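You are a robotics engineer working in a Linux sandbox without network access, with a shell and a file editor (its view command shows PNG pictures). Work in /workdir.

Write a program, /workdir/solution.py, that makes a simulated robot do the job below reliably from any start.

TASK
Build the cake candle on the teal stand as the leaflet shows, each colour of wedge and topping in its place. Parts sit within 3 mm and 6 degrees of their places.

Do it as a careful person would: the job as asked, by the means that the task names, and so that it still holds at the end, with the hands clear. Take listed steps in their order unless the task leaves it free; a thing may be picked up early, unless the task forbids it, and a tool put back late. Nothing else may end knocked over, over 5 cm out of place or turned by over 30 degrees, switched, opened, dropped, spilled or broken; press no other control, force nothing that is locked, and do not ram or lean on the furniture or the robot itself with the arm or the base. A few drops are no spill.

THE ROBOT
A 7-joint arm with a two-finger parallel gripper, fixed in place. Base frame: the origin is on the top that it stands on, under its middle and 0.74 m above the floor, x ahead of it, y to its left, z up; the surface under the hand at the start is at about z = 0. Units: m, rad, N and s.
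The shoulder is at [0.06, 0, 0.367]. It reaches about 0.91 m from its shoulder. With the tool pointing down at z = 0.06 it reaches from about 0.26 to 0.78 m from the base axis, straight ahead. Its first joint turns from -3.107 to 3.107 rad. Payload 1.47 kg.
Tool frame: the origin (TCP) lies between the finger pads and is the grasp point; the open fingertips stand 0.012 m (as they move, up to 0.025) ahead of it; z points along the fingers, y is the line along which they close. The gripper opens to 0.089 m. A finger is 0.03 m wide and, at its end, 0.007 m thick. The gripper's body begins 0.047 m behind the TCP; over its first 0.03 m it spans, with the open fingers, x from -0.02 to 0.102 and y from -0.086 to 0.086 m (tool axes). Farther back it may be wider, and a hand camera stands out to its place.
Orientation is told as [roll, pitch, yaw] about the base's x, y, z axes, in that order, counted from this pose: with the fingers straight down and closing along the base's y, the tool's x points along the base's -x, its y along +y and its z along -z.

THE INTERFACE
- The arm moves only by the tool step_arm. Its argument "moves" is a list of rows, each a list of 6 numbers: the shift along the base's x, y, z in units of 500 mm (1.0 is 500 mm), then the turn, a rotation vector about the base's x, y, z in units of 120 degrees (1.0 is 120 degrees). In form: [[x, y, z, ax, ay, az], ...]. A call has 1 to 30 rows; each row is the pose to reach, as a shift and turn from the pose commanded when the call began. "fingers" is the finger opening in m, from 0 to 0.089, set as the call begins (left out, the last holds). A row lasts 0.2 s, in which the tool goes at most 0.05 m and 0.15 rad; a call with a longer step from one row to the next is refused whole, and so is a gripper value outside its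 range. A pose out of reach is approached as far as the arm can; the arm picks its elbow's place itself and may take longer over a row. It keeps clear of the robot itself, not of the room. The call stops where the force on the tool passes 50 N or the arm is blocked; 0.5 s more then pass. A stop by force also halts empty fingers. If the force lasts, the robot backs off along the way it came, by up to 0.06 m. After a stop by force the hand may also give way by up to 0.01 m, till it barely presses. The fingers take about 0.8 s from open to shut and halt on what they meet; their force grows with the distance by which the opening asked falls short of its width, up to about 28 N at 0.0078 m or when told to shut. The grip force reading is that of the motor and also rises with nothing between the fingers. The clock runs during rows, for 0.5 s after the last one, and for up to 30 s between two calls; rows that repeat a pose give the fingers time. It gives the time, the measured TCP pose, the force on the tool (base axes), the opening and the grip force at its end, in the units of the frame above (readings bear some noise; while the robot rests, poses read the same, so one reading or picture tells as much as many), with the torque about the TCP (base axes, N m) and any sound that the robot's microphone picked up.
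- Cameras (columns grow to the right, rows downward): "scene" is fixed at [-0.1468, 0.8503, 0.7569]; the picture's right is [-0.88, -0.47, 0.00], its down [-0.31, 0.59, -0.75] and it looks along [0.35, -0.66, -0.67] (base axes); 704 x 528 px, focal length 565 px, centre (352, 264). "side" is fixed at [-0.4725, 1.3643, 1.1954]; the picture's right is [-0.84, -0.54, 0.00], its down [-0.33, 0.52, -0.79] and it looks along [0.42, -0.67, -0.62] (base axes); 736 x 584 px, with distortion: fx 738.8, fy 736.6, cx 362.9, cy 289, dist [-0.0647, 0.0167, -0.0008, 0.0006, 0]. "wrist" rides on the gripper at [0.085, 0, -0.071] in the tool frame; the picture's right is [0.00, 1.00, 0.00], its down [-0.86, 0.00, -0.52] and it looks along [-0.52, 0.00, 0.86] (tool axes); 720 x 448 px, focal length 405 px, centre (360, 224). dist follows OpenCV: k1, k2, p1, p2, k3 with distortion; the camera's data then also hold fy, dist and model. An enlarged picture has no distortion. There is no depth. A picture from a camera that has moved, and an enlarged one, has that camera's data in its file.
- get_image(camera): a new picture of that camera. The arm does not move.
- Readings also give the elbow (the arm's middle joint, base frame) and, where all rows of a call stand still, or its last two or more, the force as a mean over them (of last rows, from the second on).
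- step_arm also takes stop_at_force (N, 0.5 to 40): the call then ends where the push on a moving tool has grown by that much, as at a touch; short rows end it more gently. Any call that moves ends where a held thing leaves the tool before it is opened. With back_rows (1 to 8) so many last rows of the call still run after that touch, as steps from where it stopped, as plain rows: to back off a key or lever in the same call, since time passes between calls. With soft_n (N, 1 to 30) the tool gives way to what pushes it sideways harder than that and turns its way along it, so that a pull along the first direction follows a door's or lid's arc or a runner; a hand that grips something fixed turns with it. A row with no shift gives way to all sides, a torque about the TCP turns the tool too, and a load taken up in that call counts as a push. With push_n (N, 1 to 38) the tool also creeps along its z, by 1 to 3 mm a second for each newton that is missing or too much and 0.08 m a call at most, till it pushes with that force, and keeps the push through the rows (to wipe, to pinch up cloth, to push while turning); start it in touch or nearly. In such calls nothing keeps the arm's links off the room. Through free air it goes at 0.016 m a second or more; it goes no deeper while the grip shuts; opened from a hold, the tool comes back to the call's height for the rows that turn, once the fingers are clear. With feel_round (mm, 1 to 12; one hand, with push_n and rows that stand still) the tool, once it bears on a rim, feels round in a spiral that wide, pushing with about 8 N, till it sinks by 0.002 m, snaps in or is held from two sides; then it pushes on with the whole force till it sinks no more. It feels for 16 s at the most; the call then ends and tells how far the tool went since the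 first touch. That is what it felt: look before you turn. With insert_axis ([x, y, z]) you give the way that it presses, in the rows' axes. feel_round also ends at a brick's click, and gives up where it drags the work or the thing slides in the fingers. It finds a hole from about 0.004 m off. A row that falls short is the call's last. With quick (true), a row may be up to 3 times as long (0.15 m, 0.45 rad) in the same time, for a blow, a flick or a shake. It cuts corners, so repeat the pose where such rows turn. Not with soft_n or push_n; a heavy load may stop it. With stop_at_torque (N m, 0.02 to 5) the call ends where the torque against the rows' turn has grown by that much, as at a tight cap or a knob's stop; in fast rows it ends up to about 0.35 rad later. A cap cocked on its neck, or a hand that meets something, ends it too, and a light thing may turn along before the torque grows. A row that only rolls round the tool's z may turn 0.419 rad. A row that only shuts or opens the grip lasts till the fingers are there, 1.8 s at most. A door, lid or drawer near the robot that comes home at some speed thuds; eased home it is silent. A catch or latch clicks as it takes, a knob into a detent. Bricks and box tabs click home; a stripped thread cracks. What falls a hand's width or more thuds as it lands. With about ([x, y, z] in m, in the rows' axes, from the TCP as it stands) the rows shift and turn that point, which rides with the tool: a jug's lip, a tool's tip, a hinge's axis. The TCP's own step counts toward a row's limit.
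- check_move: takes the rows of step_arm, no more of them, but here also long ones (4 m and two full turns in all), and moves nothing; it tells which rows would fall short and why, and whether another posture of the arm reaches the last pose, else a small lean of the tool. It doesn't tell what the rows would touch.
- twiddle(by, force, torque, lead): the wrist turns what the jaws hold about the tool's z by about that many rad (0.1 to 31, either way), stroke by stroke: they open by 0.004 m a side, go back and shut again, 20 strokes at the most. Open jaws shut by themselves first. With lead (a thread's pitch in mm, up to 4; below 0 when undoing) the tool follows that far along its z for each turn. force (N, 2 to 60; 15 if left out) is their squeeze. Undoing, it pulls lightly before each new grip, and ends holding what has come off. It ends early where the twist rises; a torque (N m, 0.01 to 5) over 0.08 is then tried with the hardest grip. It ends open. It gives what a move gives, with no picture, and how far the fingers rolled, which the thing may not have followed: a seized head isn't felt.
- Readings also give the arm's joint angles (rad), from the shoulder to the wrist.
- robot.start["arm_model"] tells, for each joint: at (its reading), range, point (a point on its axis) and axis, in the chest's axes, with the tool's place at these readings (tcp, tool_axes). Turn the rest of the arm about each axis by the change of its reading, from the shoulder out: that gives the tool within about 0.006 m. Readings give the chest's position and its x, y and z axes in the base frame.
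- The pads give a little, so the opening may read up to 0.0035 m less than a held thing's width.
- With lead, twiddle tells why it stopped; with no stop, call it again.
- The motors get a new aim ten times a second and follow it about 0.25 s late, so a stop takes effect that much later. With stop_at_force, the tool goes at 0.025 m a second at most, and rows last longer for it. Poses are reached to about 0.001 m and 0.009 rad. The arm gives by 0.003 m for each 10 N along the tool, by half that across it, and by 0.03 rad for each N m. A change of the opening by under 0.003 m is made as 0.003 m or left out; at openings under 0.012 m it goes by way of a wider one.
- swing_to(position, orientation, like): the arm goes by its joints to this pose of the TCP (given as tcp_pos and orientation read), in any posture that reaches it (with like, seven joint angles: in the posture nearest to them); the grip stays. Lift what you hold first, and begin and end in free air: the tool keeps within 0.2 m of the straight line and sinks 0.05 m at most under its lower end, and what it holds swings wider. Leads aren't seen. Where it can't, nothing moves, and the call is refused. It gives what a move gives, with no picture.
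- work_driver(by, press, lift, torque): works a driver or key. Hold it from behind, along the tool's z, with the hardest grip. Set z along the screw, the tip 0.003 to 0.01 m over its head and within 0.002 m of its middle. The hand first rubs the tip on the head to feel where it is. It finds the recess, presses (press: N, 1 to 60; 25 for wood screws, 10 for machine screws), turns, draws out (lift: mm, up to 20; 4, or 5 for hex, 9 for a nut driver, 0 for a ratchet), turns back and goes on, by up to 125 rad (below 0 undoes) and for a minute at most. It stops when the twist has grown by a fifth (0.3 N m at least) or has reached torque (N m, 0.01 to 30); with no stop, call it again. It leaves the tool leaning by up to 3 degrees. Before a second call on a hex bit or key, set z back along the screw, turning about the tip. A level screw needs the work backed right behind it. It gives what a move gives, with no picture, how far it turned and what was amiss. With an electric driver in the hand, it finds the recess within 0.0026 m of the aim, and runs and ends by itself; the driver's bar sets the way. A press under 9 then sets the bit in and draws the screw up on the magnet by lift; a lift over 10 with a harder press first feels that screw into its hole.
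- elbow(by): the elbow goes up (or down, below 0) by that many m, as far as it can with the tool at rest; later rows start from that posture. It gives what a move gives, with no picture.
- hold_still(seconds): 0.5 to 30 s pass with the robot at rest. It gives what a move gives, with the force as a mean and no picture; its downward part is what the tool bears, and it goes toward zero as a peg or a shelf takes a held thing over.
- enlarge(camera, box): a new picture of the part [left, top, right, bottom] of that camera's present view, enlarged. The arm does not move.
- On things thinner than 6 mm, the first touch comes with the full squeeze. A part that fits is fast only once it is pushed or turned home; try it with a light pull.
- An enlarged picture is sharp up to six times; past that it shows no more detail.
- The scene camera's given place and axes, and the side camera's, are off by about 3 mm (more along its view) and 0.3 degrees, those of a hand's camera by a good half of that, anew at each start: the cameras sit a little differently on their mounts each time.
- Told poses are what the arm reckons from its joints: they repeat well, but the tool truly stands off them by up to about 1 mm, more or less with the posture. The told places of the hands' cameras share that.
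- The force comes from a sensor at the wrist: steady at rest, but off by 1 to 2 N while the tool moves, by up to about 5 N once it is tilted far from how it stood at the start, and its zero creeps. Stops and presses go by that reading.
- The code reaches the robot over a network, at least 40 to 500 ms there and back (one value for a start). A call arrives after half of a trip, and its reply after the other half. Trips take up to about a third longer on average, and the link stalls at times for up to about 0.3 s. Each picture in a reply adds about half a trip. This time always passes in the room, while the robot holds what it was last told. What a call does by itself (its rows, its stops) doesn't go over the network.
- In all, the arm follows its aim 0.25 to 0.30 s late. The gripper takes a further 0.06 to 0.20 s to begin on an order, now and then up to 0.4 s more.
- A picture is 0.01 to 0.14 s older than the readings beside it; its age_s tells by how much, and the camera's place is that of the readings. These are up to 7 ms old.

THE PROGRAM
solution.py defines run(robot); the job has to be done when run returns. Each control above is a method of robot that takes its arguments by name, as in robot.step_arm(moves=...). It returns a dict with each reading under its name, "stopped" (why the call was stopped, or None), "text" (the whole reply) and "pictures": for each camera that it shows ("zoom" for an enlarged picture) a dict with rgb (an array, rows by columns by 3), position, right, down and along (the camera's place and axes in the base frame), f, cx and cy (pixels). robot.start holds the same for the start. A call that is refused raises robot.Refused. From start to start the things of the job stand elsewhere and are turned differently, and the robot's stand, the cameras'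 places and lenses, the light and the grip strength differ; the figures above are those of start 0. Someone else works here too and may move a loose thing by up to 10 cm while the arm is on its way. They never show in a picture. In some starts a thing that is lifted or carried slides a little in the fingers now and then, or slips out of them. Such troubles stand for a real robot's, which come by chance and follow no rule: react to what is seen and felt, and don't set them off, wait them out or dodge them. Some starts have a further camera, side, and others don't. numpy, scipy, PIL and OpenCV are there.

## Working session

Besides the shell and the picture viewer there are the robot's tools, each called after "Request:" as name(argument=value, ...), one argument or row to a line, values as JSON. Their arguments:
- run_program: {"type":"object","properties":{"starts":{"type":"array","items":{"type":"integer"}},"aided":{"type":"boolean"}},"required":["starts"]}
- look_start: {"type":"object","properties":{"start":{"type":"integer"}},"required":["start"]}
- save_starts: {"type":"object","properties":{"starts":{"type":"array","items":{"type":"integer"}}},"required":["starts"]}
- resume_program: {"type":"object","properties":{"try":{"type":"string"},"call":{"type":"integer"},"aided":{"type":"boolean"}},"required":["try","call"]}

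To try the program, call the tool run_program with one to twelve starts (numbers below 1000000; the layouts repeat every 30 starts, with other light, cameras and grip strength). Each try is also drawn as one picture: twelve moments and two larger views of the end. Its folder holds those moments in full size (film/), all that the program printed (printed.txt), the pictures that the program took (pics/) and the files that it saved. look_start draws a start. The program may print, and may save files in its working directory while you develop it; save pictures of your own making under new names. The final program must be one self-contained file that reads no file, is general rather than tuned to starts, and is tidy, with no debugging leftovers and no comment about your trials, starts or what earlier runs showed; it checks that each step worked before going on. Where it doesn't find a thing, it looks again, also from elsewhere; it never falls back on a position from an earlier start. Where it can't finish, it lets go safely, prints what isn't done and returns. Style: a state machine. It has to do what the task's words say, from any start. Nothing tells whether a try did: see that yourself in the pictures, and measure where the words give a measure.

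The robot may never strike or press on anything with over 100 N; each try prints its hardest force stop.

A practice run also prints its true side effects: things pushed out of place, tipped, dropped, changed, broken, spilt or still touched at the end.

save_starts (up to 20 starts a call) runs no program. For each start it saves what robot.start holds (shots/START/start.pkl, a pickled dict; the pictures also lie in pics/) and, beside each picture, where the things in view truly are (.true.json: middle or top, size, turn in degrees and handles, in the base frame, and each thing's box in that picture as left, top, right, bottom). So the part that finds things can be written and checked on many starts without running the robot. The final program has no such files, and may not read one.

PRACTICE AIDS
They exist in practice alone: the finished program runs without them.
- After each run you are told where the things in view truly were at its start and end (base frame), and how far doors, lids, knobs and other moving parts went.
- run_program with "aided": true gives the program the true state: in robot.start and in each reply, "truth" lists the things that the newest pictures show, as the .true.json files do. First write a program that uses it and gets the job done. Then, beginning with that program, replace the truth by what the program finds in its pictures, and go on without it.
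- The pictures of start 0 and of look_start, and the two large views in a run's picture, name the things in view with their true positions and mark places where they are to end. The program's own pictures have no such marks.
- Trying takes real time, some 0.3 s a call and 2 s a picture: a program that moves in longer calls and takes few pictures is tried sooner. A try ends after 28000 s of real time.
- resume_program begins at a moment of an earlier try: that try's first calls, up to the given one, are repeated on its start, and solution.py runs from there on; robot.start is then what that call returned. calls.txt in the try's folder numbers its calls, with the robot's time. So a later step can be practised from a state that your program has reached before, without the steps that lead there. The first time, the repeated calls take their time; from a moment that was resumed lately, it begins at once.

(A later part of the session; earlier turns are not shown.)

```bash
cd /workdir && cat src/m4_find.py
```

```text
# ---------------------------------------------------------------- finding things

ON_TABLE = freedom((5 * MM * EX, 5 * MM * EY), (0.1 * EZ,))
UNEVEN = freedom((MM * EZ,), (0.12 * EX, 0.12 * EY))
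ANY_WAY = freedom(4 * MM * np.eye(3), 0.12 * np.eye(3))
BARE = ("wood", "rack")
BASE_AXIS = np.array([0.06, 0, 0])
REACH = 0.93
GRAZING = 17 * DEG      # a line of sight flatter than this tells little


def colour_share(views, points, colours):
    """In how many views each point has one of the colours, and in how many it is in sight."""
    hits = sights = 0
    for view in views:
        pixels = view.project(points)
        shown = view.shows(pixels)
        hits, sights = hits + shown * view.pick(view.mask(*colours), pixels), sights + shown
    return hits.astype(int), sights


def best_views(views, point, count=4):
    showing = [view for view in views if view.shows(view.project(point))]
    return sorted(showing, key=lambda view: norm(view.eye - point))[:count]


def spots(kind, views, known, base, fallen):
    """Middles of patches of a kind's colour and about its size, on the table or on a base,
    apart from known things."""
    painted = np.vstack(kind.painted)
    height, half = painted[:, 2].mean(), np.ptp(painted[:, :2], axis=0).min() / 2
    if base:
        height, known = height + base.deck, [t for t in known if t.kind.colour == kind.colour]
    found = []
    for view in views:
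        mask = view.mask(kind.colour) & ~view.paint(known, 1)
        if fallen and kind.family == "wedge":
            mask = cv2.morphologyEx(mask, cv2.MORPH_CLOSE, np.ones((13, 13)))
        contours = cv2.findContours(mask, cv2.RETR_EXTERNAL, cv2.CHAIN_APPROX_SIMPLE)[0]
        cv2.drawContours(mask, contours, -1, 1, -1)
        inner = cv2.GaussianBlur(cv2.distanceTransform(mask, cv2.DIST_L2, 5), (0, 0), 1.5)
        rows, columns = np.nonzero((inner >= cv2.dilate(inner, np.ones((9, 9)))) & (inner > 1.5))
        points = view.on_level(np.c_[columns, rows], height)
        size = (inner[rows, columns] + 1) * view.depth(points) / view.focal / half
        within = base.covers(points, 8 * MM) if base else norm(points - BASE_AXIS) < REACH
        within &= unit(view.eye - points)[:, 2] > np.sin(GRAZING)
        found += [(abs(s - 1), p) for s, p in zip(size[within], points[within]) if 0.4 < s < 1.5]
    kept = []
    for _, point in sorted(found, key=lambda entry: entry[0]):
        if all(norm(point - other) > 0.7 * half for other in kept):
            kept.append(point)
    return kept


def base_under(things, point):
    """The highest of the things on which something at a point may lie; None for the table."""
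    return max((t for t in things if t.deck and t.deck < point[2] and t.covers(point, 3 * MM)),
               key=lambda thing: thing.deck, default=None)


def rest_frames(kind, spot, base):
    """The ways a thing may stand or lie at a spot, on the table or on a base."""
    yaws = np.arange(0, 360 / kind.turns, 10) * DEG if kind.turns else [0]
    rotations = [turn(yaw * EZ) for yaw in yaws]
    if kind.family == "topping":
        rotations += [turn(yaw * EZ) @ turn(rest) for rest in kind.rests for yaw in circle(20)]
    frames = [kind.resting(spot, rotation, base.deck if base else 0) for rotation in rotations]
    for socket in base.sockets if base and kind.waist else ():
        if norm((socket - spot)[:2]) < 22 * MM:
            frames = [kind.nested(socket, np.eye(3)), *frames] + [
                kind.nested(socket, turn(yaw * EZ) @ turn(tilt))
                for tilt in tilts(47, 70, 95, 120) for yaw in circle(12)] + [
                kind.nested(socket, turn(180 * DEG * EY))]
    return frames


def in_line(things, spot, views):
    """The things that are near enough to the lines of sight to hide what is at a spot."""
    rays = unit(np.array([view.eye for view in views]) - spot)
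    return [t for t in things if norm(np.cross(rays, t.middle - spot)).min() < t.kind.radius + 0.09]


class Silhouette:
    """How well a wedge or a candle near a spot, turned any way, covers its colours in views."""

    def __init__(self, kind, spot, views, others):
        self.kind, self.views, self.spot = kind, views, spot
        heights = kind.facets[0][:, 2] / MM
        self.layers = np.searchsorted(WEDGE_STRIPES, heights) % 2 * (kind.family == "wedge")
        self.maps = []
        for view in views:
            rays = unit(view.rays(grid(*(np.arange(0, size, 4) + 1.5 for size in view.size[::-1]))
                                  [:, ::-1]))
            hidden = view.hides(others, view.eye + rays * (norm(view.eye - spot) - 10 * MM))
            blind = cv2.resize(hidden.reshape(view.size[::-1] // 4).astype(np.uint8), view.size)
            blind |= view.shielded | view.paint([t for t in others if t.kind is kind], 1)
            body = view.mask(kind.colour, *SPONGE.get(kind.colour, ())) * 2.0 - 1
            body[view.mask("rack") & view.paint([t for t in others if t.kind is RACK], 2) > 0] = -1
            body[(body < 0) & (view.rgb[..., 1] < 0.5 * np.median(view.rgb[..., 1]))] = 0
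            image = np.dstack([body, 0.4 * view.mask("white") - 0.7 * body - 0.3])
            image[blind > 0] = 0
            image[[0, -1]] = image[:, [0, -1]] = 0
            self.maps.append(cv2.GaussianBlur(image, (0, 0), 1.0))

    def scores(self, frames):
        """About 1 for a frame that covers just the right colours, less for any other."""
        points, normals = self.kind.facets
        places, total = place(frames, points), 0
        for view, image in zip(self.views, self.maps):
            eyes = place(np.linalg.inv(frames), view.eye)
            areas = (np.maximum(eyes @ normals.T - np.sum(points * normals, 1), 0)
                     / view.depth(places) ** 3 * view.depth(self.spot) ** 2)
            values = view.pick(image, view.project(places))[:, np.arange(len(points)), self.layers]
            total += (areas * values).sum(1)
        return 4 * total / len(self.views) + np.minimum(places[..., 2].min(1) + MM, 0) / (30 * MM)

    def climb(self, frames, motions):
        """The best frame that comes of trying ever smaller random motions on the best so far."""
        random, scores = np.random.default_rng(0), self.scores(frames)
        for size in np.geomspace(2, 0.15, 14):
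            best = np.argsort(-scores)[:30]
            trials = frames[random.choice(best, 130)]
            steps = random.normal(0, size, (len(trials), motions.shape[1])) @ motions.T
            middles = place(trials, self.kind.middle) + steps[:, :3]
            trials[:, :3, :3] = turn(steps[:, 3:]) @ trials[:, :3, :3]
            trials[:, :3, 3] = middles - trials[:, :3, :3] @ self.kind.middle
            frames = np.concatenate([frames[best], trials])
            scores = np.r_[scores[best], self.scores(trials)]
        return frames[scores.argmax()]

    def at_rest(self, rest, height):
        """The best frame in which it lies in one of its rests on a level."""
        view, kind = self.views[0], self.kind
        rise = Thing(kind, kind.resting(self.spot, turn(rest), height)).middle[2]
        spot = view.on_level(view.project(self.spot), rise)
        frames = [kind.resting(spot, turn(yaw * EZ) @ turn(rest), height) for yaw in circle(30)]
        return self.climb(np.concatenate([shifted(frames, shift) for shift in square(0.012, 0.006)]),
                          ON_TABLE)

    def glaze(self, frame):
        """From 1 where the glaze of a wedge shows at the top of a frame, to -1 at its foot."""
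        points, normals = self.kind.facets
        heights, contrasts = points[:, 2] / MM, [0]
        for view in self.views:
            pixels = view.project(place(frame, points))
            seen = view.shows(pixels) & (np.abs(normals[:, 2]) < 0.1) & (
                unit(normals) @ frame[:3, :3].T @ unit(view.eye - self.spot) > 0.3)
            colours = view.pick(view.rgb, pixels) + 1.0
            richness = 1 - colours.min(1) / colours.max(1)
            bands = [richness[seen & (np.abs(heights - middle) < 4)] for middle in (35, 5)]
            if min(map(len, bands)) > 3:
                contrasts.append(np.median(bands[0]) - np.median(bands[1]))
        return np.clip(RICHER_GLAZE.get(self.kind.colour, 0) * sum(contrasts) / 0.06, -1, 1)


def tumbled_fits(kind, spot, views, others, base, guess):
    """Merits and fits of a wedge or a candle that may lie or lean any way near a spot."""
    silhouette = Silhouette(kind, spot, views, others)
    height = base.deck if base else 0
    flat = np.array([silhouette.at_rest(rest, height) for rest in (np.zeros(3), *kind.rests)])
    flat = flat[np.argsort(-silhouette.scores(flat))]
    flip = twist(np.eye(4), kind.middle, np.r_[0, 0, 0, np.pi * EX])
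    flat = [*flat[:4], *(f @ flip for f in flat[:2] if abs(f[2, 2]) < 0.5)]
    leaning = [silhouette.climb(frame[None], ANY_WAY) for frame in (*flat[:3], guess)]
    fits = []
    for frames, motions, favour in ((flat, ON_TABLE, 0.06),
                                    ([guess, *leaning, *(leaning @ flip)], ANY_WAY, 0)):
        for thing in (Thing(kind, frame) for frame in frames):
            quality = refine([thing], views, others, motions)
            fits.append(((quality + silhouette.scores(thing.frame[None])[0]) / 2 + favour
                         + 0.1 * silhouette.glaze(thing.frame), thing))
    return fits


def locate(kind, spot, views, others, reach, base=None, guess=None, fallen=False):
    """The thing near a spot that fits the views best, above all the first; its score, and its
    lead over the best that lies otherwise.  Without a guess, it is sought less thoroughly."""
    others = in_line(others, spot, views)
    frames = ([] if guess is None else [guess]) + rest_frames(kind, spot, base)
    shifts = square(reach, reach / 6)
    scores = np.array([agreement(*match(kind, frame, views, others, shifts)) for frame in frames])
    favours = np.zeros(len(frames))
    favours[0] = 0.1 * (guess is not None and base is not None and tilt_of(guess) < 10 * DEG)
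    tried, fits = [], []
    for k in np.argsort(-scores.max(1) - favours, kind="stable"):
        thing = Thing(kind, shifted(frames[k], shifts[scores[k] > scores[k].max() - 0.02].mean(0)))
        if not all(thing.differs(other) for other in tried):
            continue
        tried.append(Thing(kind, thing.frame))
        motions = ON_TABLE
        if base and (kind.family == "wedge" or not thing.upright):
            motions = np.hstack([ON_TABLE, UNEVEN * (0.4 if thing.upright else 1)])
        quality = refine([thing], views, others, motions)
        if base and tilt_of(thing.frame) < 3.5 * DEG and kind.family == "wedge":
            thing.frame = kind.resting(thing.middle, tipped(thing.frame[:3, :3], 0), base.deck)
            refine([thing], views, others, ON_TABLE)
        sights, close = match(kind, thing.frame, views, others, square(1.2 * MM, 0.4 * MM), 1.1 * MM)
        fits.append(((quality + agreement(sights.max(0), close.max(0))) / 2 + favours[k], thing))
        if len(fits) == (1 if guess is None or kind.family != "topping" else 8):
            break
    D("merit", fits[0][0]) if kind.lines is not None else 0  #D
    if kind.facets and (fallen or guess is not None and fits[0][0] < 0.55):
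        fits = tumbled_fits(kind, spot, views, others, base, fits[0][1].frame)
    merit, best = max(fits, key=lambda fit: fit[0])
    lead = min((merit - other for other, thing in fits if thing.differs(best)), default=1)
    return best, agreement(*match(kind, best.frame, views, others))[0], lead


def stands_on_table(kind, spot, views):
    """Whether there is bare table round a spot, as there isn't round a printed figure."""
    ring = spot * (1, 1, 0) + np.array([(kind.radius + 12 * MM) * heading(a) for a in circle(24)])
    hits, sights = colour_share(views, ring, BARE)
    return hits.sum() > 0.3 * sights.sum()


def find(kind, views, known, bases=()):
    """Things of a kind apart from known ones, the likeliest first.  Where bases are given,
    they may have fallen, and lie on those as well as on the table."""
    found = []
    for base in (None, *bases):
        for spot in spots(kind, views, known, base, bool(bases)):
            near = best_views(views, spot)
            if not near or not (base or stands_on_table(kind, spot, views)) or any(
                    norm(thing.middle - spot) < kind.radius / 2 for _, thing in found):
                continue
            thing, score, _ = locate(kind, spot, near, known, max(10 * MM, kind.radius / 3), base,
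                                     fallen=bool(bases))
            if score > 0.5 and not any(other.holds(thing.middle) for other in known):
                found.append((score - 0.15 * bool(base), thing))
    kept = []
    for _, thing in sorted(found, key=lambda entry: -entry[0]):
        if all(norm(np.cross(unit(thing.middle - views[0].eye), other.middle - thing.middle))
               > 0.6 * kind.radius for other in kept):
            kept.append(thing)
    return kept


def find_leaflet(views, stand):
    """The leaflet behind the stand: paper along its margins, bare table before its foot."""
    left, top_left, right, top_right = LEAFLET_FACE + np.array(
        [(8, 4, 8), (8, 0, 0), (-8, 4, 8), (-8, 0, 0)]) * MM
    paper = np.vstack([np.linspace(left, right, 12), np.linspace(left, top_left, 7)[1:5],
                       np.linspace(right, top_right, 7)[1:5]])
    table = np.vstack([grid(span(200, 50), [-10], [0]),
                       grid([-245, -222, 222, 245], [5, 25], [0])]) * MM

    def best(frames):
        shares = []
        for points, colours in ((paper, ("white",)), (table, BARE)):
            hits, sights = colour_share(views, place(frames, points), colours)
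            shares.append(np.where(sights > 0, hits / np.maximum(sights, 1), 0.5).mean(1))
        scores = shares[0] * shares[1]
        return frames[scores.argmax()], scores.max()

    turned = np.array([flat_pose(*stand.middle[:2], 0, yaw) for yaw in circle(90)])
    shifts = np.array([pose(s) for s in grid(span(0.14, 0.02), np.arange(0.1, 0.34, 0.012), [0])])
    frame = best((turned[:, None] @ shifts).reshape(-1, 4, 4))[0]
    frame, score = best(frame @ np.array([flat_pose(x, y, 0, yaw) for x, y, yaw in grid(
        span(0.02, 0.004), span(0.012, 0.003), span(4 * DEG, DEG))]))
    if score < 0.7:
        return None
    leaflet = Thing(LEAFLET, frame)
    for _ in range(3):
        refine([leaflet], views, (), ON_TABLE)
    return leaflet


def find_rack(views, known):
    """The wooden bar that lies among the parts, by its row of dark holes."""
    pitch, height = RACK_HOLES[1, 0] - RACK_HOLES[0, 0], RACK_HOLES[0, 2] - 2 * MM
    frames, darks = [], []
    for view in views:
        light = np.log(cv2.GaussianBlur(view.rgb[..., 1], (0, 0), 0.8).astype(np.float32) + 4)
        dark = cv2.morphologyEx(light, cv2.MORPH_BLACKHAT, np.ones((15, 15))) > 0.3
        _, patches, sizes, pixels = cv2.connectedComponentsWithStats(dark.astype(np.uint8))
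        dots = view.on_level(pixels, height)
        widths = sizes[:, 2:4] * view.depth(dots)[:, None] / view.focal
        round_ = (widths.min(1) > 4 * MM) & (widths.max(1) < 16 * MM)
        darks.append(cv2.dilate(round_[patches].astype(np.uint8), np.ones((3, 3))))
        for first, second in itertools.combinations(dots[round_], 2):
            steps = round(norm(second - first) / pitch)
            if 2 <= steps <= 5 and abs(norm(second - first) - steps * pitch) < 3 * MM:
                frames += [flat_pose(*first[:2], 0, bearing(second - first)) @ pose(-x * EX)
                           for x in RACK_HOLES[:6 - steps, 0]]
    if not frames:
        return None
    holes = place(np.array(frames), RACK_HOLES - 2 * MM * EZ)
    hits = sights = 0
    for view, dark in zip(views, darks):
        pixels = view.project(holes)
        hits += view.shows(pixels) * view.pick(dark, pixels)
        sights += view.shows(pixels)
    scores = ((hits + 0.06) / (sights + 0.3)).mean(1) * (hits > 0).mean(1)
    if scores.max() < 0.5:
        return None
    rack = Thing(RACK, frames[scores.argmax()])
    refine([rack], best_views(views, rack.middle), known, ON_TABLE / 4)
    return rack


def rib_bearing(stand, views):
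    """The direction of one of the stand's six ribs, which show as dark lines."""
    angles = circle(720)
    polar = grid(angles, np.arange(32, 68) * MM)
    points = stand.frame[:3, 3] + np.c_[polar[:, 1] * np.cos(polar[:, 0]),
                                        polar[:, 1] * np.sin(polar[:, 0]),
                                        np.full(len(polar), STAND_FLOOR + MM)]
    wave = 0
    for view in views:
        pixels = view.project(points)
        light = np.log(view.pick(view.rgb, pixels)[:, 1] + 4.0).reshape(len(angles), -1)
        whole = view.shows(pixels).reshape(len(angles), -1).all(1)
        light = np.median(light, 1)
        dark = np.maximum(ndimage.median_filter(light, 41, mode="wrap") - light, 0) * whole
        sixths = (dark.reshape(6, -1) * np.exp(6j * angles[:120])).sum(1)
        pairs = unit(np.c_[sixths.real, sixths.imag]) @ (1, 1j) * np.sqrt(
            np.minimum(abs(sixths), np.roll(abs(sixths), 3)))
        wave += pairs.sum() / view.depth(stand.middle) ** 2
    return np.angle(wave) / 6


class Clutter:
    """The table, and the space over it that looks taken up by things outside the kit."""

    def __init__(self):
        ticks = span(0.96, 12 * MM)
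        self.shape = (len(ticks), len(ticks))
        self.cells = grid(ticks, ticks, [0])
        heights = np.r_[20:140:12, 140:300:20] * MM
        self.points = self.cells[:, None] + heights[:, None] * EZ
        self.hits, self.sights = np.zeros((2, len(self.cells)))
        self.taken, self.clear = np.zeros((2, *self.points.shape[:2]), bool)
        self.bare = np.zeros((0, 3))
        self.sides = np.array([[0, 0, 1.0]])

    def over_table(self, points, margin):
        return outside(self.sides, points) < -margin

    def find_table(self, view, things):
        hits, sights = colour_share([view], self.cells, ("wood",))
        self.hits += hits
        self.sights += sights * (view.pick(view.paint(things, 2), view.project(self.cells)) == 0)
        patches, count = ndimage.label(ndimage.binary_opening(
            (self.hits > 0.6 * self.sights).reshape(self.shape), np.ones((4, 4))))
        if count:
            sizes = np.bincount(patches.ravel())
            sizes[0] = 0
            self.bare = self.cells[sizes[patches.ravel()] > 0.2 * sizes.max()]
            self.sides = footprint(self.bare)

    def carve(self, view, low, tall):
        """Take in a view, given the known things that one can and can't see over."""
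        blind = view.paint(tall, 6) | view.shielded
        strange = 1 - (view.paint(low, 5) | view.mask("wood") | blind)
        strange = cv2.dilate(cv2.morphologyEx(strange, cv2.MORPH_OPEN, np.ones((7, 7))),
                             np.ones((7, 7)))
        rows, levels = np.nonzero(~self.clear & self.over_table(self.cells, 0)[:, None])
        pixels = view.project(self.points[rows, levels])
        seen = view.frames(pixels) & (view.depth(self.points[rows, levels]) > 0.06)
        odd = view.pick(strange, pixels) > 0
        self.clear[rows, levels] = seen & ~odd & (view.pick(blind, pixels) == 0)
        rows, levels, pixels = rows[seen & odd], levels[seen & odd], pixels[seen & odd]
        self.taken[rows, levels] |= self.over_table(view.on_level(pixels, 0), 0.015)

    def foreign(self, things):
        """Points that fill the clutter, which stands on the table and not on known things."""
        filled = self.taken & ~self.clear
        filled[:, 3:] = False
        for level in range(1, filled.shape[1]):
            filled[:, level] |= filled[:, level - 1] & ~self.clear[:, level]
        points = self.points[filled]
        points = points[self.over_table(points, 0.015)]
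        for thing in things:
            points = points[outside(footprint(place(thing.frame, thing.kind.corners)), points)
                            > 15 * MM]
        return points
```

```bash
cd /workdir && cat src/m5_plan.py
```

```text
# ---------------------------------------------------------------- keeping clear

MAST = np.array([-0.1, 0.17])
ROOMY = 15 * MM
TIGHTEST = 0.3 * MM
RAISED_POSTURE = np.array([0, -0.25, 0, 2.05, 0, 1.35, 0])

# Balls that fill one finger, from the middle of its tip's inner edge, and the hand's body,
# from the TCP: places in millimetres and a radius.  The body's have a margin built in.
FINGER_BALLS = (
    (np.vstack([grid(span(12, 4), [3.7], [-4.3, -8]),
                grid([-12, 12], [3.7], np.arange(-12, -37, -4))]), 3.7),
    (grid([-3, 3], [7.3], np.arange(-15, -40, -6)), 6.5))
BODY_BALLS = (
    (np.vstack([grid([4], [-30, -10, 10, 30], [-69]), [(92, 0, -82), (62, 0, -100)],
                grid([-36], [-12, 12], [-96])]), 25),
    (grid([0], [-17, 17], [-100, -125, -150]), 41),
    (grid([0], [0], [-175, -205, -235]), 55))


def hand_balls(openings):
    """Groups of balls that fill the hand at each opening, in the tool's frame."""
    openings = np.asarray(openings, float)[:, None, None]
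    pad = openings / 2 * EY + fingertip(openings) * EZ
    knuckle = (42 * MM + 0.36 * openings) * EY - (38 * MM + 0.08 * openings) * EZ
    heel = pad + 9 * MM * EY - 42 * MM * EZ
    links = np.concatenate([heel, (2 * heel + knuckle) / 3, (heel + 2 * knuckle) / 3, knuckle,
                            knuckle - 16 * MM * EZ, knuckle - 32 * MM * EZ], 1)
    one_side = [(pad + places * MM, radius * MM) for places, radius in FINGER_BALLS]
    groups = [(np.concatenate([places, places * (1, -1, 1)], 1), radius)
              for places, radius in one_side + [(links, 13 * MM)]]
    return groups + [(places * MM, radius * MM) for places, radius in BODY_BALLS]


class Obstacles:
    """How much room the hand, the arm and a carried part have among the things."""

    def __init__(self, kinematics, things, foreign, sides, floor, shunned):
        """The hand has to stay within the sides of a footprint and over a floor."""
        self.kinematics, self.things, self.shunned = kinematics, things, shunned
        self.sides, self.floor = sides, floor
        self.tree = KDTree(np.vstack([place(t.frame, t.kind.cloud) for t in things] + [foreign]),
                           balanced_tree=False, compact_nodes=False)

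    def gaps(self, centres, radius):
        gaps = self.tree.query(centres, eps=0.02, distance_upper_bound=radius + ROOMY)[0] - radius
        lowest = centres[..., 2].min(-1) - radius - self.floor
        return np.minimum.reduce([gaps.min(-1), lowest + np.clip(lowest - MM, -MM, 3 * MM),
                                  -outside(self.sides, centres).max(-1) - radius,
                                  np.full(len(centres), ROOMY)])

    def hand_room(self, tools, openings):
        return np.min([self.gaps(tools[:, None, :3, 3] + places @ np.swapaxes(
            tools[:, :3, :3], 1, 2), radius) for places, radius in hand_balls(
                np.broadcast_to(openings, len(tools)))], 0)

    def arm_room(self, joints):
        points = self.kinematics.forward(joints)[1]
        shares = np.linspace(0, 1, 7)[:, None]
        upper, forearm = (points[:, None, k] * (1 - shares) + points[:, None, k + 2] * shares
                          for k in (1, 3))
        return np.minimum(self.gaps(np.concatenate([forearm, points[:, None, 6]], 1), 70 * MM),
                          norm(upper[..., :2] - MAST).min(1) - 105 * MM)

    def visit(self, tools, ways, openings):
        """Room for going straight from the end of each way to its pose, at the narrow and
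        the wide opening there; and the postures at the ways' ends."""
        room = self.hand_room(tools, openings[0])
        for tool in self.shunned:
            room[(norm(tools[:, :3, 3] - tool[:3, 3]) < 20 * MM)
                 & (np.sum(tools[:, :3, :3] * tool[:3, :3], (1, 2)) > 2.9)] = -1
        joints = np.zeros((len(tools), 7))
        for share in (0, 0.1, 0.25, 0.45, 0.7, 1):
            fit = np.flatnonzero(room > TIGHTEST)
            if not len(fit):
                break
            poses = shifted(tools[fit], share * ways[fit])
            room[fit] = np.minimum(room[fit], self.hand_room(poses, openings[1][fit]))
            if share in (0, 1):
                joints[fit], good = self.kinematics.solve(poses, joints[fit] if share else None)
                room[fit] = np.where(good, np.minimum(room[fit], self.arm_room(joints[fit])), -1)
        return room, joints

    def posture_room(self, joints, opening, load):
        """The room in postures, with the points of a load in the tool's frame, if there is one."""
        tools = self.kinematics.forward(joints)[0]
        room = np.minimum(self.hand_room(tools, opening), self.arm_room(joints))
        return room if load is None else np.minimum(room, self.gaps(place(tools, load), 0))

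    def swing_is_clear(self, start, end, opening, load):
        """Whether the arm can go by its joints between two postures."""
        joints = np.linspace(start, end, int(np.abs(end - start).max() / 0.03) + 5)
        room = self.posture_room(joints, opening, load)
        places = self.kinematics.forward(joints)[0][:, :3, 3]
        needed = np.minimum(room[0] + 0.03 * norm(places - places[0]),
                            room[-1] + 0.03 * norm(places - places[-1])) - 3 * MM
        sinks = places[:, 2].min() < min(places[0, 2], places[-1, 2]) - 0.04
        return not sinks and np.all(room >= np.minimum(needed, 12 * MM))

    def retreats(self, joints, opening, load):
        """Ways, by postures, that take the hand farther and farther up and away from one."""
        tool = self.kinematics.forward(joints[None])[0][0]
        inward = unit(BASE_AXIS - tool[:3, 3] * (1, 1, 0))
        straight = pose(tool[:3, 3] + 0.1 * (EZ + inward), tipped(tool[:3, :3], np.pi))
        stops, good = self.kinematics.solve(np.array([
            shifted(tool, 0.05 * EZ), shifted(tool, 0.12 * EZ), shifted(tool, 0.08 * (EZ + inward)),
            straight]), [joints] * 4)
        firsts = [[]] + [[stop] for stop in stops[good]]
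        ways = list(firsts)
        for share in (0.3, 0.6, 1):
            for first in firsts[:1] + firsts[2:]:
                last = [joints, *first][-1]
                ways.append([*first, last + share * (RAISED_POSTURE - last) * (0, 1, 1, 1, 1, 1, 0)])
        least = min(self.posture_room(joints[None], opening, load)[0], 12 * MM) - 2 * MM
        return [way for way in ways
                if not way or self.posture_room(np.array(way), opening, load).min() > least]

    def route(self, start, end, opening, load):
        """Postures by which the arm gets to a posture, rising no more than it must."""
        @functools.cache
        def clear(first, second):
            return self.swing_is_clear(np.array(first), np.array(second), opening, load)

        ways = itertools.product(*(enumerate(self.retreats(joints, opening, load))
                                   for joints in (start, end)))
        for (_, out), (_, back) in sorted(ways, key=lambda way: way[0][0] + way[1][0]):
            legs = list(itertools.pairwise([start, *out, *back[::-1], end]))
            if all(clear(tuple(a), tuple(b)) for a, b in legs):
                return [stop for a, b in legs for stop in np.linspace(
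                    a, b, int(np.max(np.abs(b - a) / (1.1, 1, 1, 1, 1.6, 1.6, 7))) + 2)[1:]]
        return None


def crowding(room):
    """The cost of working with so little room."""
    return np.where(room > TIGHTEST, (np.maximum(6 * MM - room, 0) / (3 * MM)) ** 2, np.inf)


def effort(joints, present):
    """The cost of a posture: far to go, or near the ends of the wrist's range."""
    return (0.1 * norm(joints - present) + 0.3 * np.maximum(np.abs(joints[:, 4]) - 1.2, 0)
            + 2 * np.maximum(np.abs(joints[:, 6]) - 2.6, 0))


# ---------------------------------------------------------------- planning a transfer

PICK_HOVER = 65 * MM
RELEASE_GAP = 9 * MM


@dataclass
class Goal:
    """Where a part may rest, in the frame of a base; from how high above it is brought there,
    at what cost, and how far it drops when it is let go."""
    base: Thing
    seat: np.ndarray
    hover: float
    cost: float = 0.0
    drop: float = 0.0

    @property
    def frame(self):
        return shifted(self.base.frame @ self.seat, self.drop * EZ)


@dataclass
class Transfer:
    """How to take a part: the tool's frame in the part's, and the way out from there."""
    grasp: np.ndarray
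    width: float
    opening: float
    way: np.ndarray
    goal: Goal
    cost: float


def level_axes(part):
    """Level directions through half a turn, in a part's frame."""
    return [heading(yaw_of(part.frame) + a) @ part.frame[:3, :3] for a in circle(24)[:12]]


def pinches(part):
    """Where two flat pads hold a part just as it lies: middle and axis in its frame, width
    and cost."""
    kind, up = part.kind, part.frame[2, :3]
    if kind.family == "wedge":
        found = [((0.25, 0, 30), EX, 48, 0), ((0.25, 0, 35.5), EX, 48, 0.7)]
        for side in (1, -1):
            found.append(((2.2, -8 * side, 28), heading(119.5 * side * DEG), 57.4, 1))
        if not part.upright:
            found = [((0.25, 0, 20), EX, 48, 0), ((16.1, 0, 20), EY, 65.8, 1)] + [
                ((5, 0, 20) + rise * up, EZ, 40, rise / 20) for rise in (0, 10, 20)]
    elif kind.family == "flower":
        found = [((0, 0, 7), heading(a), 35, 0) for a in circle(12)[:6]]
    else:
        height, width = kind.waist or (60 if part.upright else 40, 42)
        axes = level_axes(part) if part.upright else [unit(np.cross(up, EZ))]
        if kind.name == "blueberry" and not part.upright:
            axes = [turn(a * up) @ axes[0] for a in span(75 * DEG, 15 * DEG)]
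        found = [((0, 0, height), axis, width, 2 * abs(axis[2])) for axis in axes]
    return [(np.array(middle) * MM, axis, width * MM, cost)
            for middle, axis, width, cost in found if abs(axis @ up) < 0.55]


def rough_pinches(part):
    """Like pinches, but anywhere that friction holds the part, which may turn a little."""
    points, up = part.kind.cloud, part.frame[2, :3]
    found = []
    for axis in level_axes(part):
        along = points @ axis
        sides = points[along > along.max() - 0.5 * MM], points[along < along.min() + 0.5 * MM]
        first, second = (side.mean(0) for side in sides)
        skew = np.arccos(min(unit(first - second) @ axis, 1))
        middle = (first + second) / 2
        middle += max(min((side @ up).max() for side in sides) - 10 * MM - middle @ up, 0) * up
        if skew < 22 * DEG and np.ptp(along) < 70 * MM:
            found.append((middle, axis, np.ptp(along), (skew / (12 * DEG)) ** 2))
    return found


def grasps(part, rough):
    """Ways to hold a part: tool frames in the part's frame, widths and costs."""
    depths = {"wedge": ((10, 0), (4.5, 0.6)), "candle": ((10, 0),), "flower": ((4, 0),),
              "topping": ((7.5, 0), (6, 0.2), (4.5, 0.9))}[part.kind.family]
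    leans = np.array([0, 10, 20, 32, 45, 60] + rough * [5, 15, 26, 38]) * DEG
    options = [(way * lean, across * MM, depth * MM,
                cost + (lean / (30 * DEG)) ** 2 + 0.6 * (across / 6) ** 2)
               for lean in leans for way in ((1, -1) if lean else (1,))
               for across in [0, -5, 5, -10, 10] + rough * [-11.5, 11.5] for depth, cost in depths]
    lean, across, depth, costs = np.array(options).T
    cloud, found = part.kind.cloud, []
    for (middle, line, width, cost), way in itertools.product(
            pinches(part) + (rough_pinches(part) if rough else []), (1, -1)):
        axis = way * line
        down = unit(np.cross(axis, np.cross(axis, part.frame[2, :3])))
        frames = np.tile(np.eye(4), (len(options), 1, 1))
        frames[:, :3, :3] = np.c_[np.cross(axis, down), axis, down] @ turn(lean[:, None] * EY)
        frames[:, :3, 3] = (middle - across[:, None] * frames[:, :3, 0]
                            - (fingertip(width) - depth)[:, None] * frames[:, :3, 2])
        corners = place(np.linalg.inv(frames), part.kind.corners)
        on_pad = (np.abs(corners[..., 0]) < 16 * MM) & (corners[..., 2] < fingertip(width))
        fits = ~np.any(on_pad & (np.abs(corners[..., 1]) > width / 2 + MM)
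                       | (corners[..., 2] < -42 * MM), 1)
        for side in (axis, -axis) if rough else ():
            contacts = place(np.linalg.inv(frames),
                             cloud[(cloud - middle) @ side > width / 2 - 0.8 * MM])
            fits &= np.any((np.abs(contacts[..., 0]) < 10.5 * MM)
                           & (contacts[..., 2] < fingertip(width) - 3 * MM), 1)
        for roll in (0, 9, -9) if rough and not part.kind.waist else (0,):
            rolled = twist(np.eye(4), middle, np.r_[abs(roll) * 0.6 * MM * down,
                                                    roll * DEG * np.cross(axis, down)])
            found.append((rolled @ frames[fits], np.full(fits.sum(), width),
                          costs[fits] + cost + abs(roll) / 4))
    return [np.concatenate(column) for column in zip(*found)] if found else [np.zeros(0)] * 3


def squeezed(part, tool, opening):
    """A part's frame after the least turn that lets the pads shut to an opening, or None."""
    for angle in sorted(span(40 * DEG, DEG), key=abs):
        frame = twist(part.frame, part.middle, np.r_[0, 0, 0, angle * EZ])
        along = (place(frame, part.kind.corners) - tool[:3, 3]) @ tool[:3, 1]
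        if abs(np.ptp(along) - opening - 0.5 * MM) < MM:
            return shifted(frame, -(along.max() + along.min()) / 2 * tool[:3, 1])
    return None


def distinct(rows):
    """The first of each group of like rows, and each row's group."""
    _, firsts, groups = np.unique(np.round(rows, 4) + 0.0, axis=0, return_index=True,
                                  return_inverse=True)
    return firsts, groups.ravel()


def pick_costs(obstacles, part, tools, widths, present, rough):
    """For tool poses on a part: the cost, opening and way out of the best visit."""
    count = len(tools)
    best = (np.full(count, np.inf), np.zeros(count), np.zeros((count, 3)))
    corners = place(part.frame, part.kind.corners)
    overhangs = [t for t in obstacles.things if t.kind.family in ("stand", "robot")
                 and KDTree(t.kind.cloud[::5, :2]).query(
                     place(np.linalg.inv(t.frame), part.middle)[:2])[0] < 0.08]
    exits = [(np.tile(EZ, (count, 1)), 0)]
    if part.level < 3 * MM:
        exits.append((-tools[:, :3, 2], 0.5))
        exits += [(unit(0.5 * EZ + way * np.cross(tools[:, :3, 1], EZ)), 1)
                  for way in (1, -1) if rough]
    for (directions, exit_cost), (gap, gap_cost) in itertools.product(exits, ((16, 0), (7, 1))):
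        rows = np.flatnonzero(best[0] > exit_cost + gap_cost + 0.5)
        if not len(rows):
            continue
        ways, openings = PICK_HOVER * directions[rows], widths[rows] + gap * MM
        room, joints = obstacles.visit(tools[rows], ways, (widths[rows], openings))
        costs = exit_cost + gap_cost + crowding(room) + effort(joints, present)
        firsts, groups = distinct(ways)
        swept = corners + np.multiply.outer(ways[firsts], (0.12, 0.2, 0.3, 0.45, 0.7, 1)
                                            ).swapaxes(1, 2)[:, :, None]
        caught = np.any([t.holds(swept).any((1, 2)) for t in overhangs]
                        + [np.zeros(len(firsts), bool)], 0)
        better = (costs < best[0][rows]) & ~caught[groups]
        for column, values in zip(best, (costs, openings, ways)):
            column[rows[better]] = values[better]
    return best


def set_down_costs(obstacles, tools, hovers, widths, known):
    """The cost of visiting tool poses at goals; `known` keeps the ones worked out so far."""
    keys = [row.tobytes() for row in np.round(
        np.c_[tools[:, :3].reshape(-1, 12), hovers, widths], 4) + 0.0]
    rows = np.array(list({key: k for k, key in enumerate(keys) if key not in known}.values()))
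    if len(rows):
        room, joints = obstacles.visit(tools[rows], hovers[rows, None] * EZ,
                                       (widths[rows], widths[rows] + RELEASE_GAP))
        known.update(zip([keys[k] for k in rows], crowding(room) + effort(joints, joints)))
    return np.array([known[key] for key in keys])


def lean_costs(frames, goals):
    """For each grasp and goal: the goal's cost and that of the tool's lean there."""
    ups = np.array([goal.frame[2, :3] for goal in goals])
    leans = np.arccos(np.clip(-frames[:, :3, 2] @ ups.T, -1, 1))
    return np.where(leans < 88 * DEG, (leans / (45 * DEG)) ** 2 + [g.cost for g in goals], np.inf)


def best_goal(obstacles, grasp, width, goals):
    """The cheapest goal for a part that is already held, or None."""
    costs = lean_costs(grasp[None], goals)[0] + set_down_costs(
        obstacles, np.array([goal.frame for goal in goals]) @ grasp,
        np.array([goal.hover for goal in goals]), np.full(len(goals), width), {})
    return goals[costs.argmin()] if np.isfinite(costs).any() else None


def plan_transfer(obstacles, part, goals, present, rough=False):
    """The cheapest way to take a part and set it down at one of the goals, or None."""
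    frames, widths, costs = grasps(part, rough)
    if not len(frames) or not goals:
        return None
    goal_frames = np.array([goal.frame for goal in goals])
    hovers = np.array([goal.hover for goal in goals])
    floors = costs[:, None] + lean_costs(frames, goals)
    order = np.argsort(floors.min(1), kind="stable")[:np.isfinite(floors.min(1)).sum()]
    best, least, known = None, np.inf, {}
    for rows in (order[chunk] for chunk in chunks(len(order), 120)):
        if 1.5 * floors[rows[0]].min() + 0.8 > least:
            break
        picks, *visits = pick_costs(obstacles, part, part.frame @ frames[rows], widths[rows],
                                    present, rough)
        sums = floors[rows] + picks[:, None]
        pairs = np.argsort(sums, None)[:min(np.isfinite(sums).sum(), 3000)]
        for chunk in chunks(len(pairs), 300):
            pick, goal = np.unravel_index(pairs[chunk], sums.shape)
            if sums[pick[0], goal[0]] + 0.3 > least:
                break
            totals = sums[pick, goal] + set_down_costs(
                obstacles, goal_frames[goal] @ frames[rows[pick]], hovers[goal],
                widths[rows[pick]], known)
            k = totals.argmin()
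            if totals[k] < least:
                least = totals[k]
                best = Transfer(frames[rows[pick[k]]], widths[rows[pick[k]]],
                                *(column[pick[k]] for column in visits), goals[goal[k]], least)
    return best


def camera_tools(targets, directions, distance, rolls=12):
    """Tool poses that show each target above the fingers, from each direction."""
    tools = []
    for target, direction in itertools.product(targets, directions):
        across = unit(np.cross(direction, EX + 0.01 * EY))
        camera = pose(target + distance * direction,
                      np.c_[across, np.cross(across, direction), -direction])
        tools += [camera @ pose(rotation=turn(roll * EZ) @ turn(-7 * DEG * EX))
                  for roll in circle(rolls)]
    return np.array(tools) @ np.linalg.inv(CAMERA)


def coverage(tools, points, things):
    """For each tool pose and point: how well its camera shows the point, from 0 to 1."""
    cameras = tools @ CAMERA
    right, down, depth = np.moveaxis(place(np.linalg.inv(cameras), points), -1, 0)
    firsts, groups = distinct(cameras[:, :3, 3])
    hidden = np.array([screened(eye, things, points) for eye in cameras[firsts, :3, 3]])
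    inside = (np.abs(right) < 0.8 * depth) & (down > -0.5 * depth) & (down < 0.35 * depth)
    return (inside & ~hidden[groups]) / (1 + (np.hypot(depth, right) / 0.7) ** 6)


def leaning(lean, bearings):
    """Directions that lean so far from straight up."""
    return [np.cos(lean) * EZ + np.sin(lean) * heading(b) for b in bearings]
```

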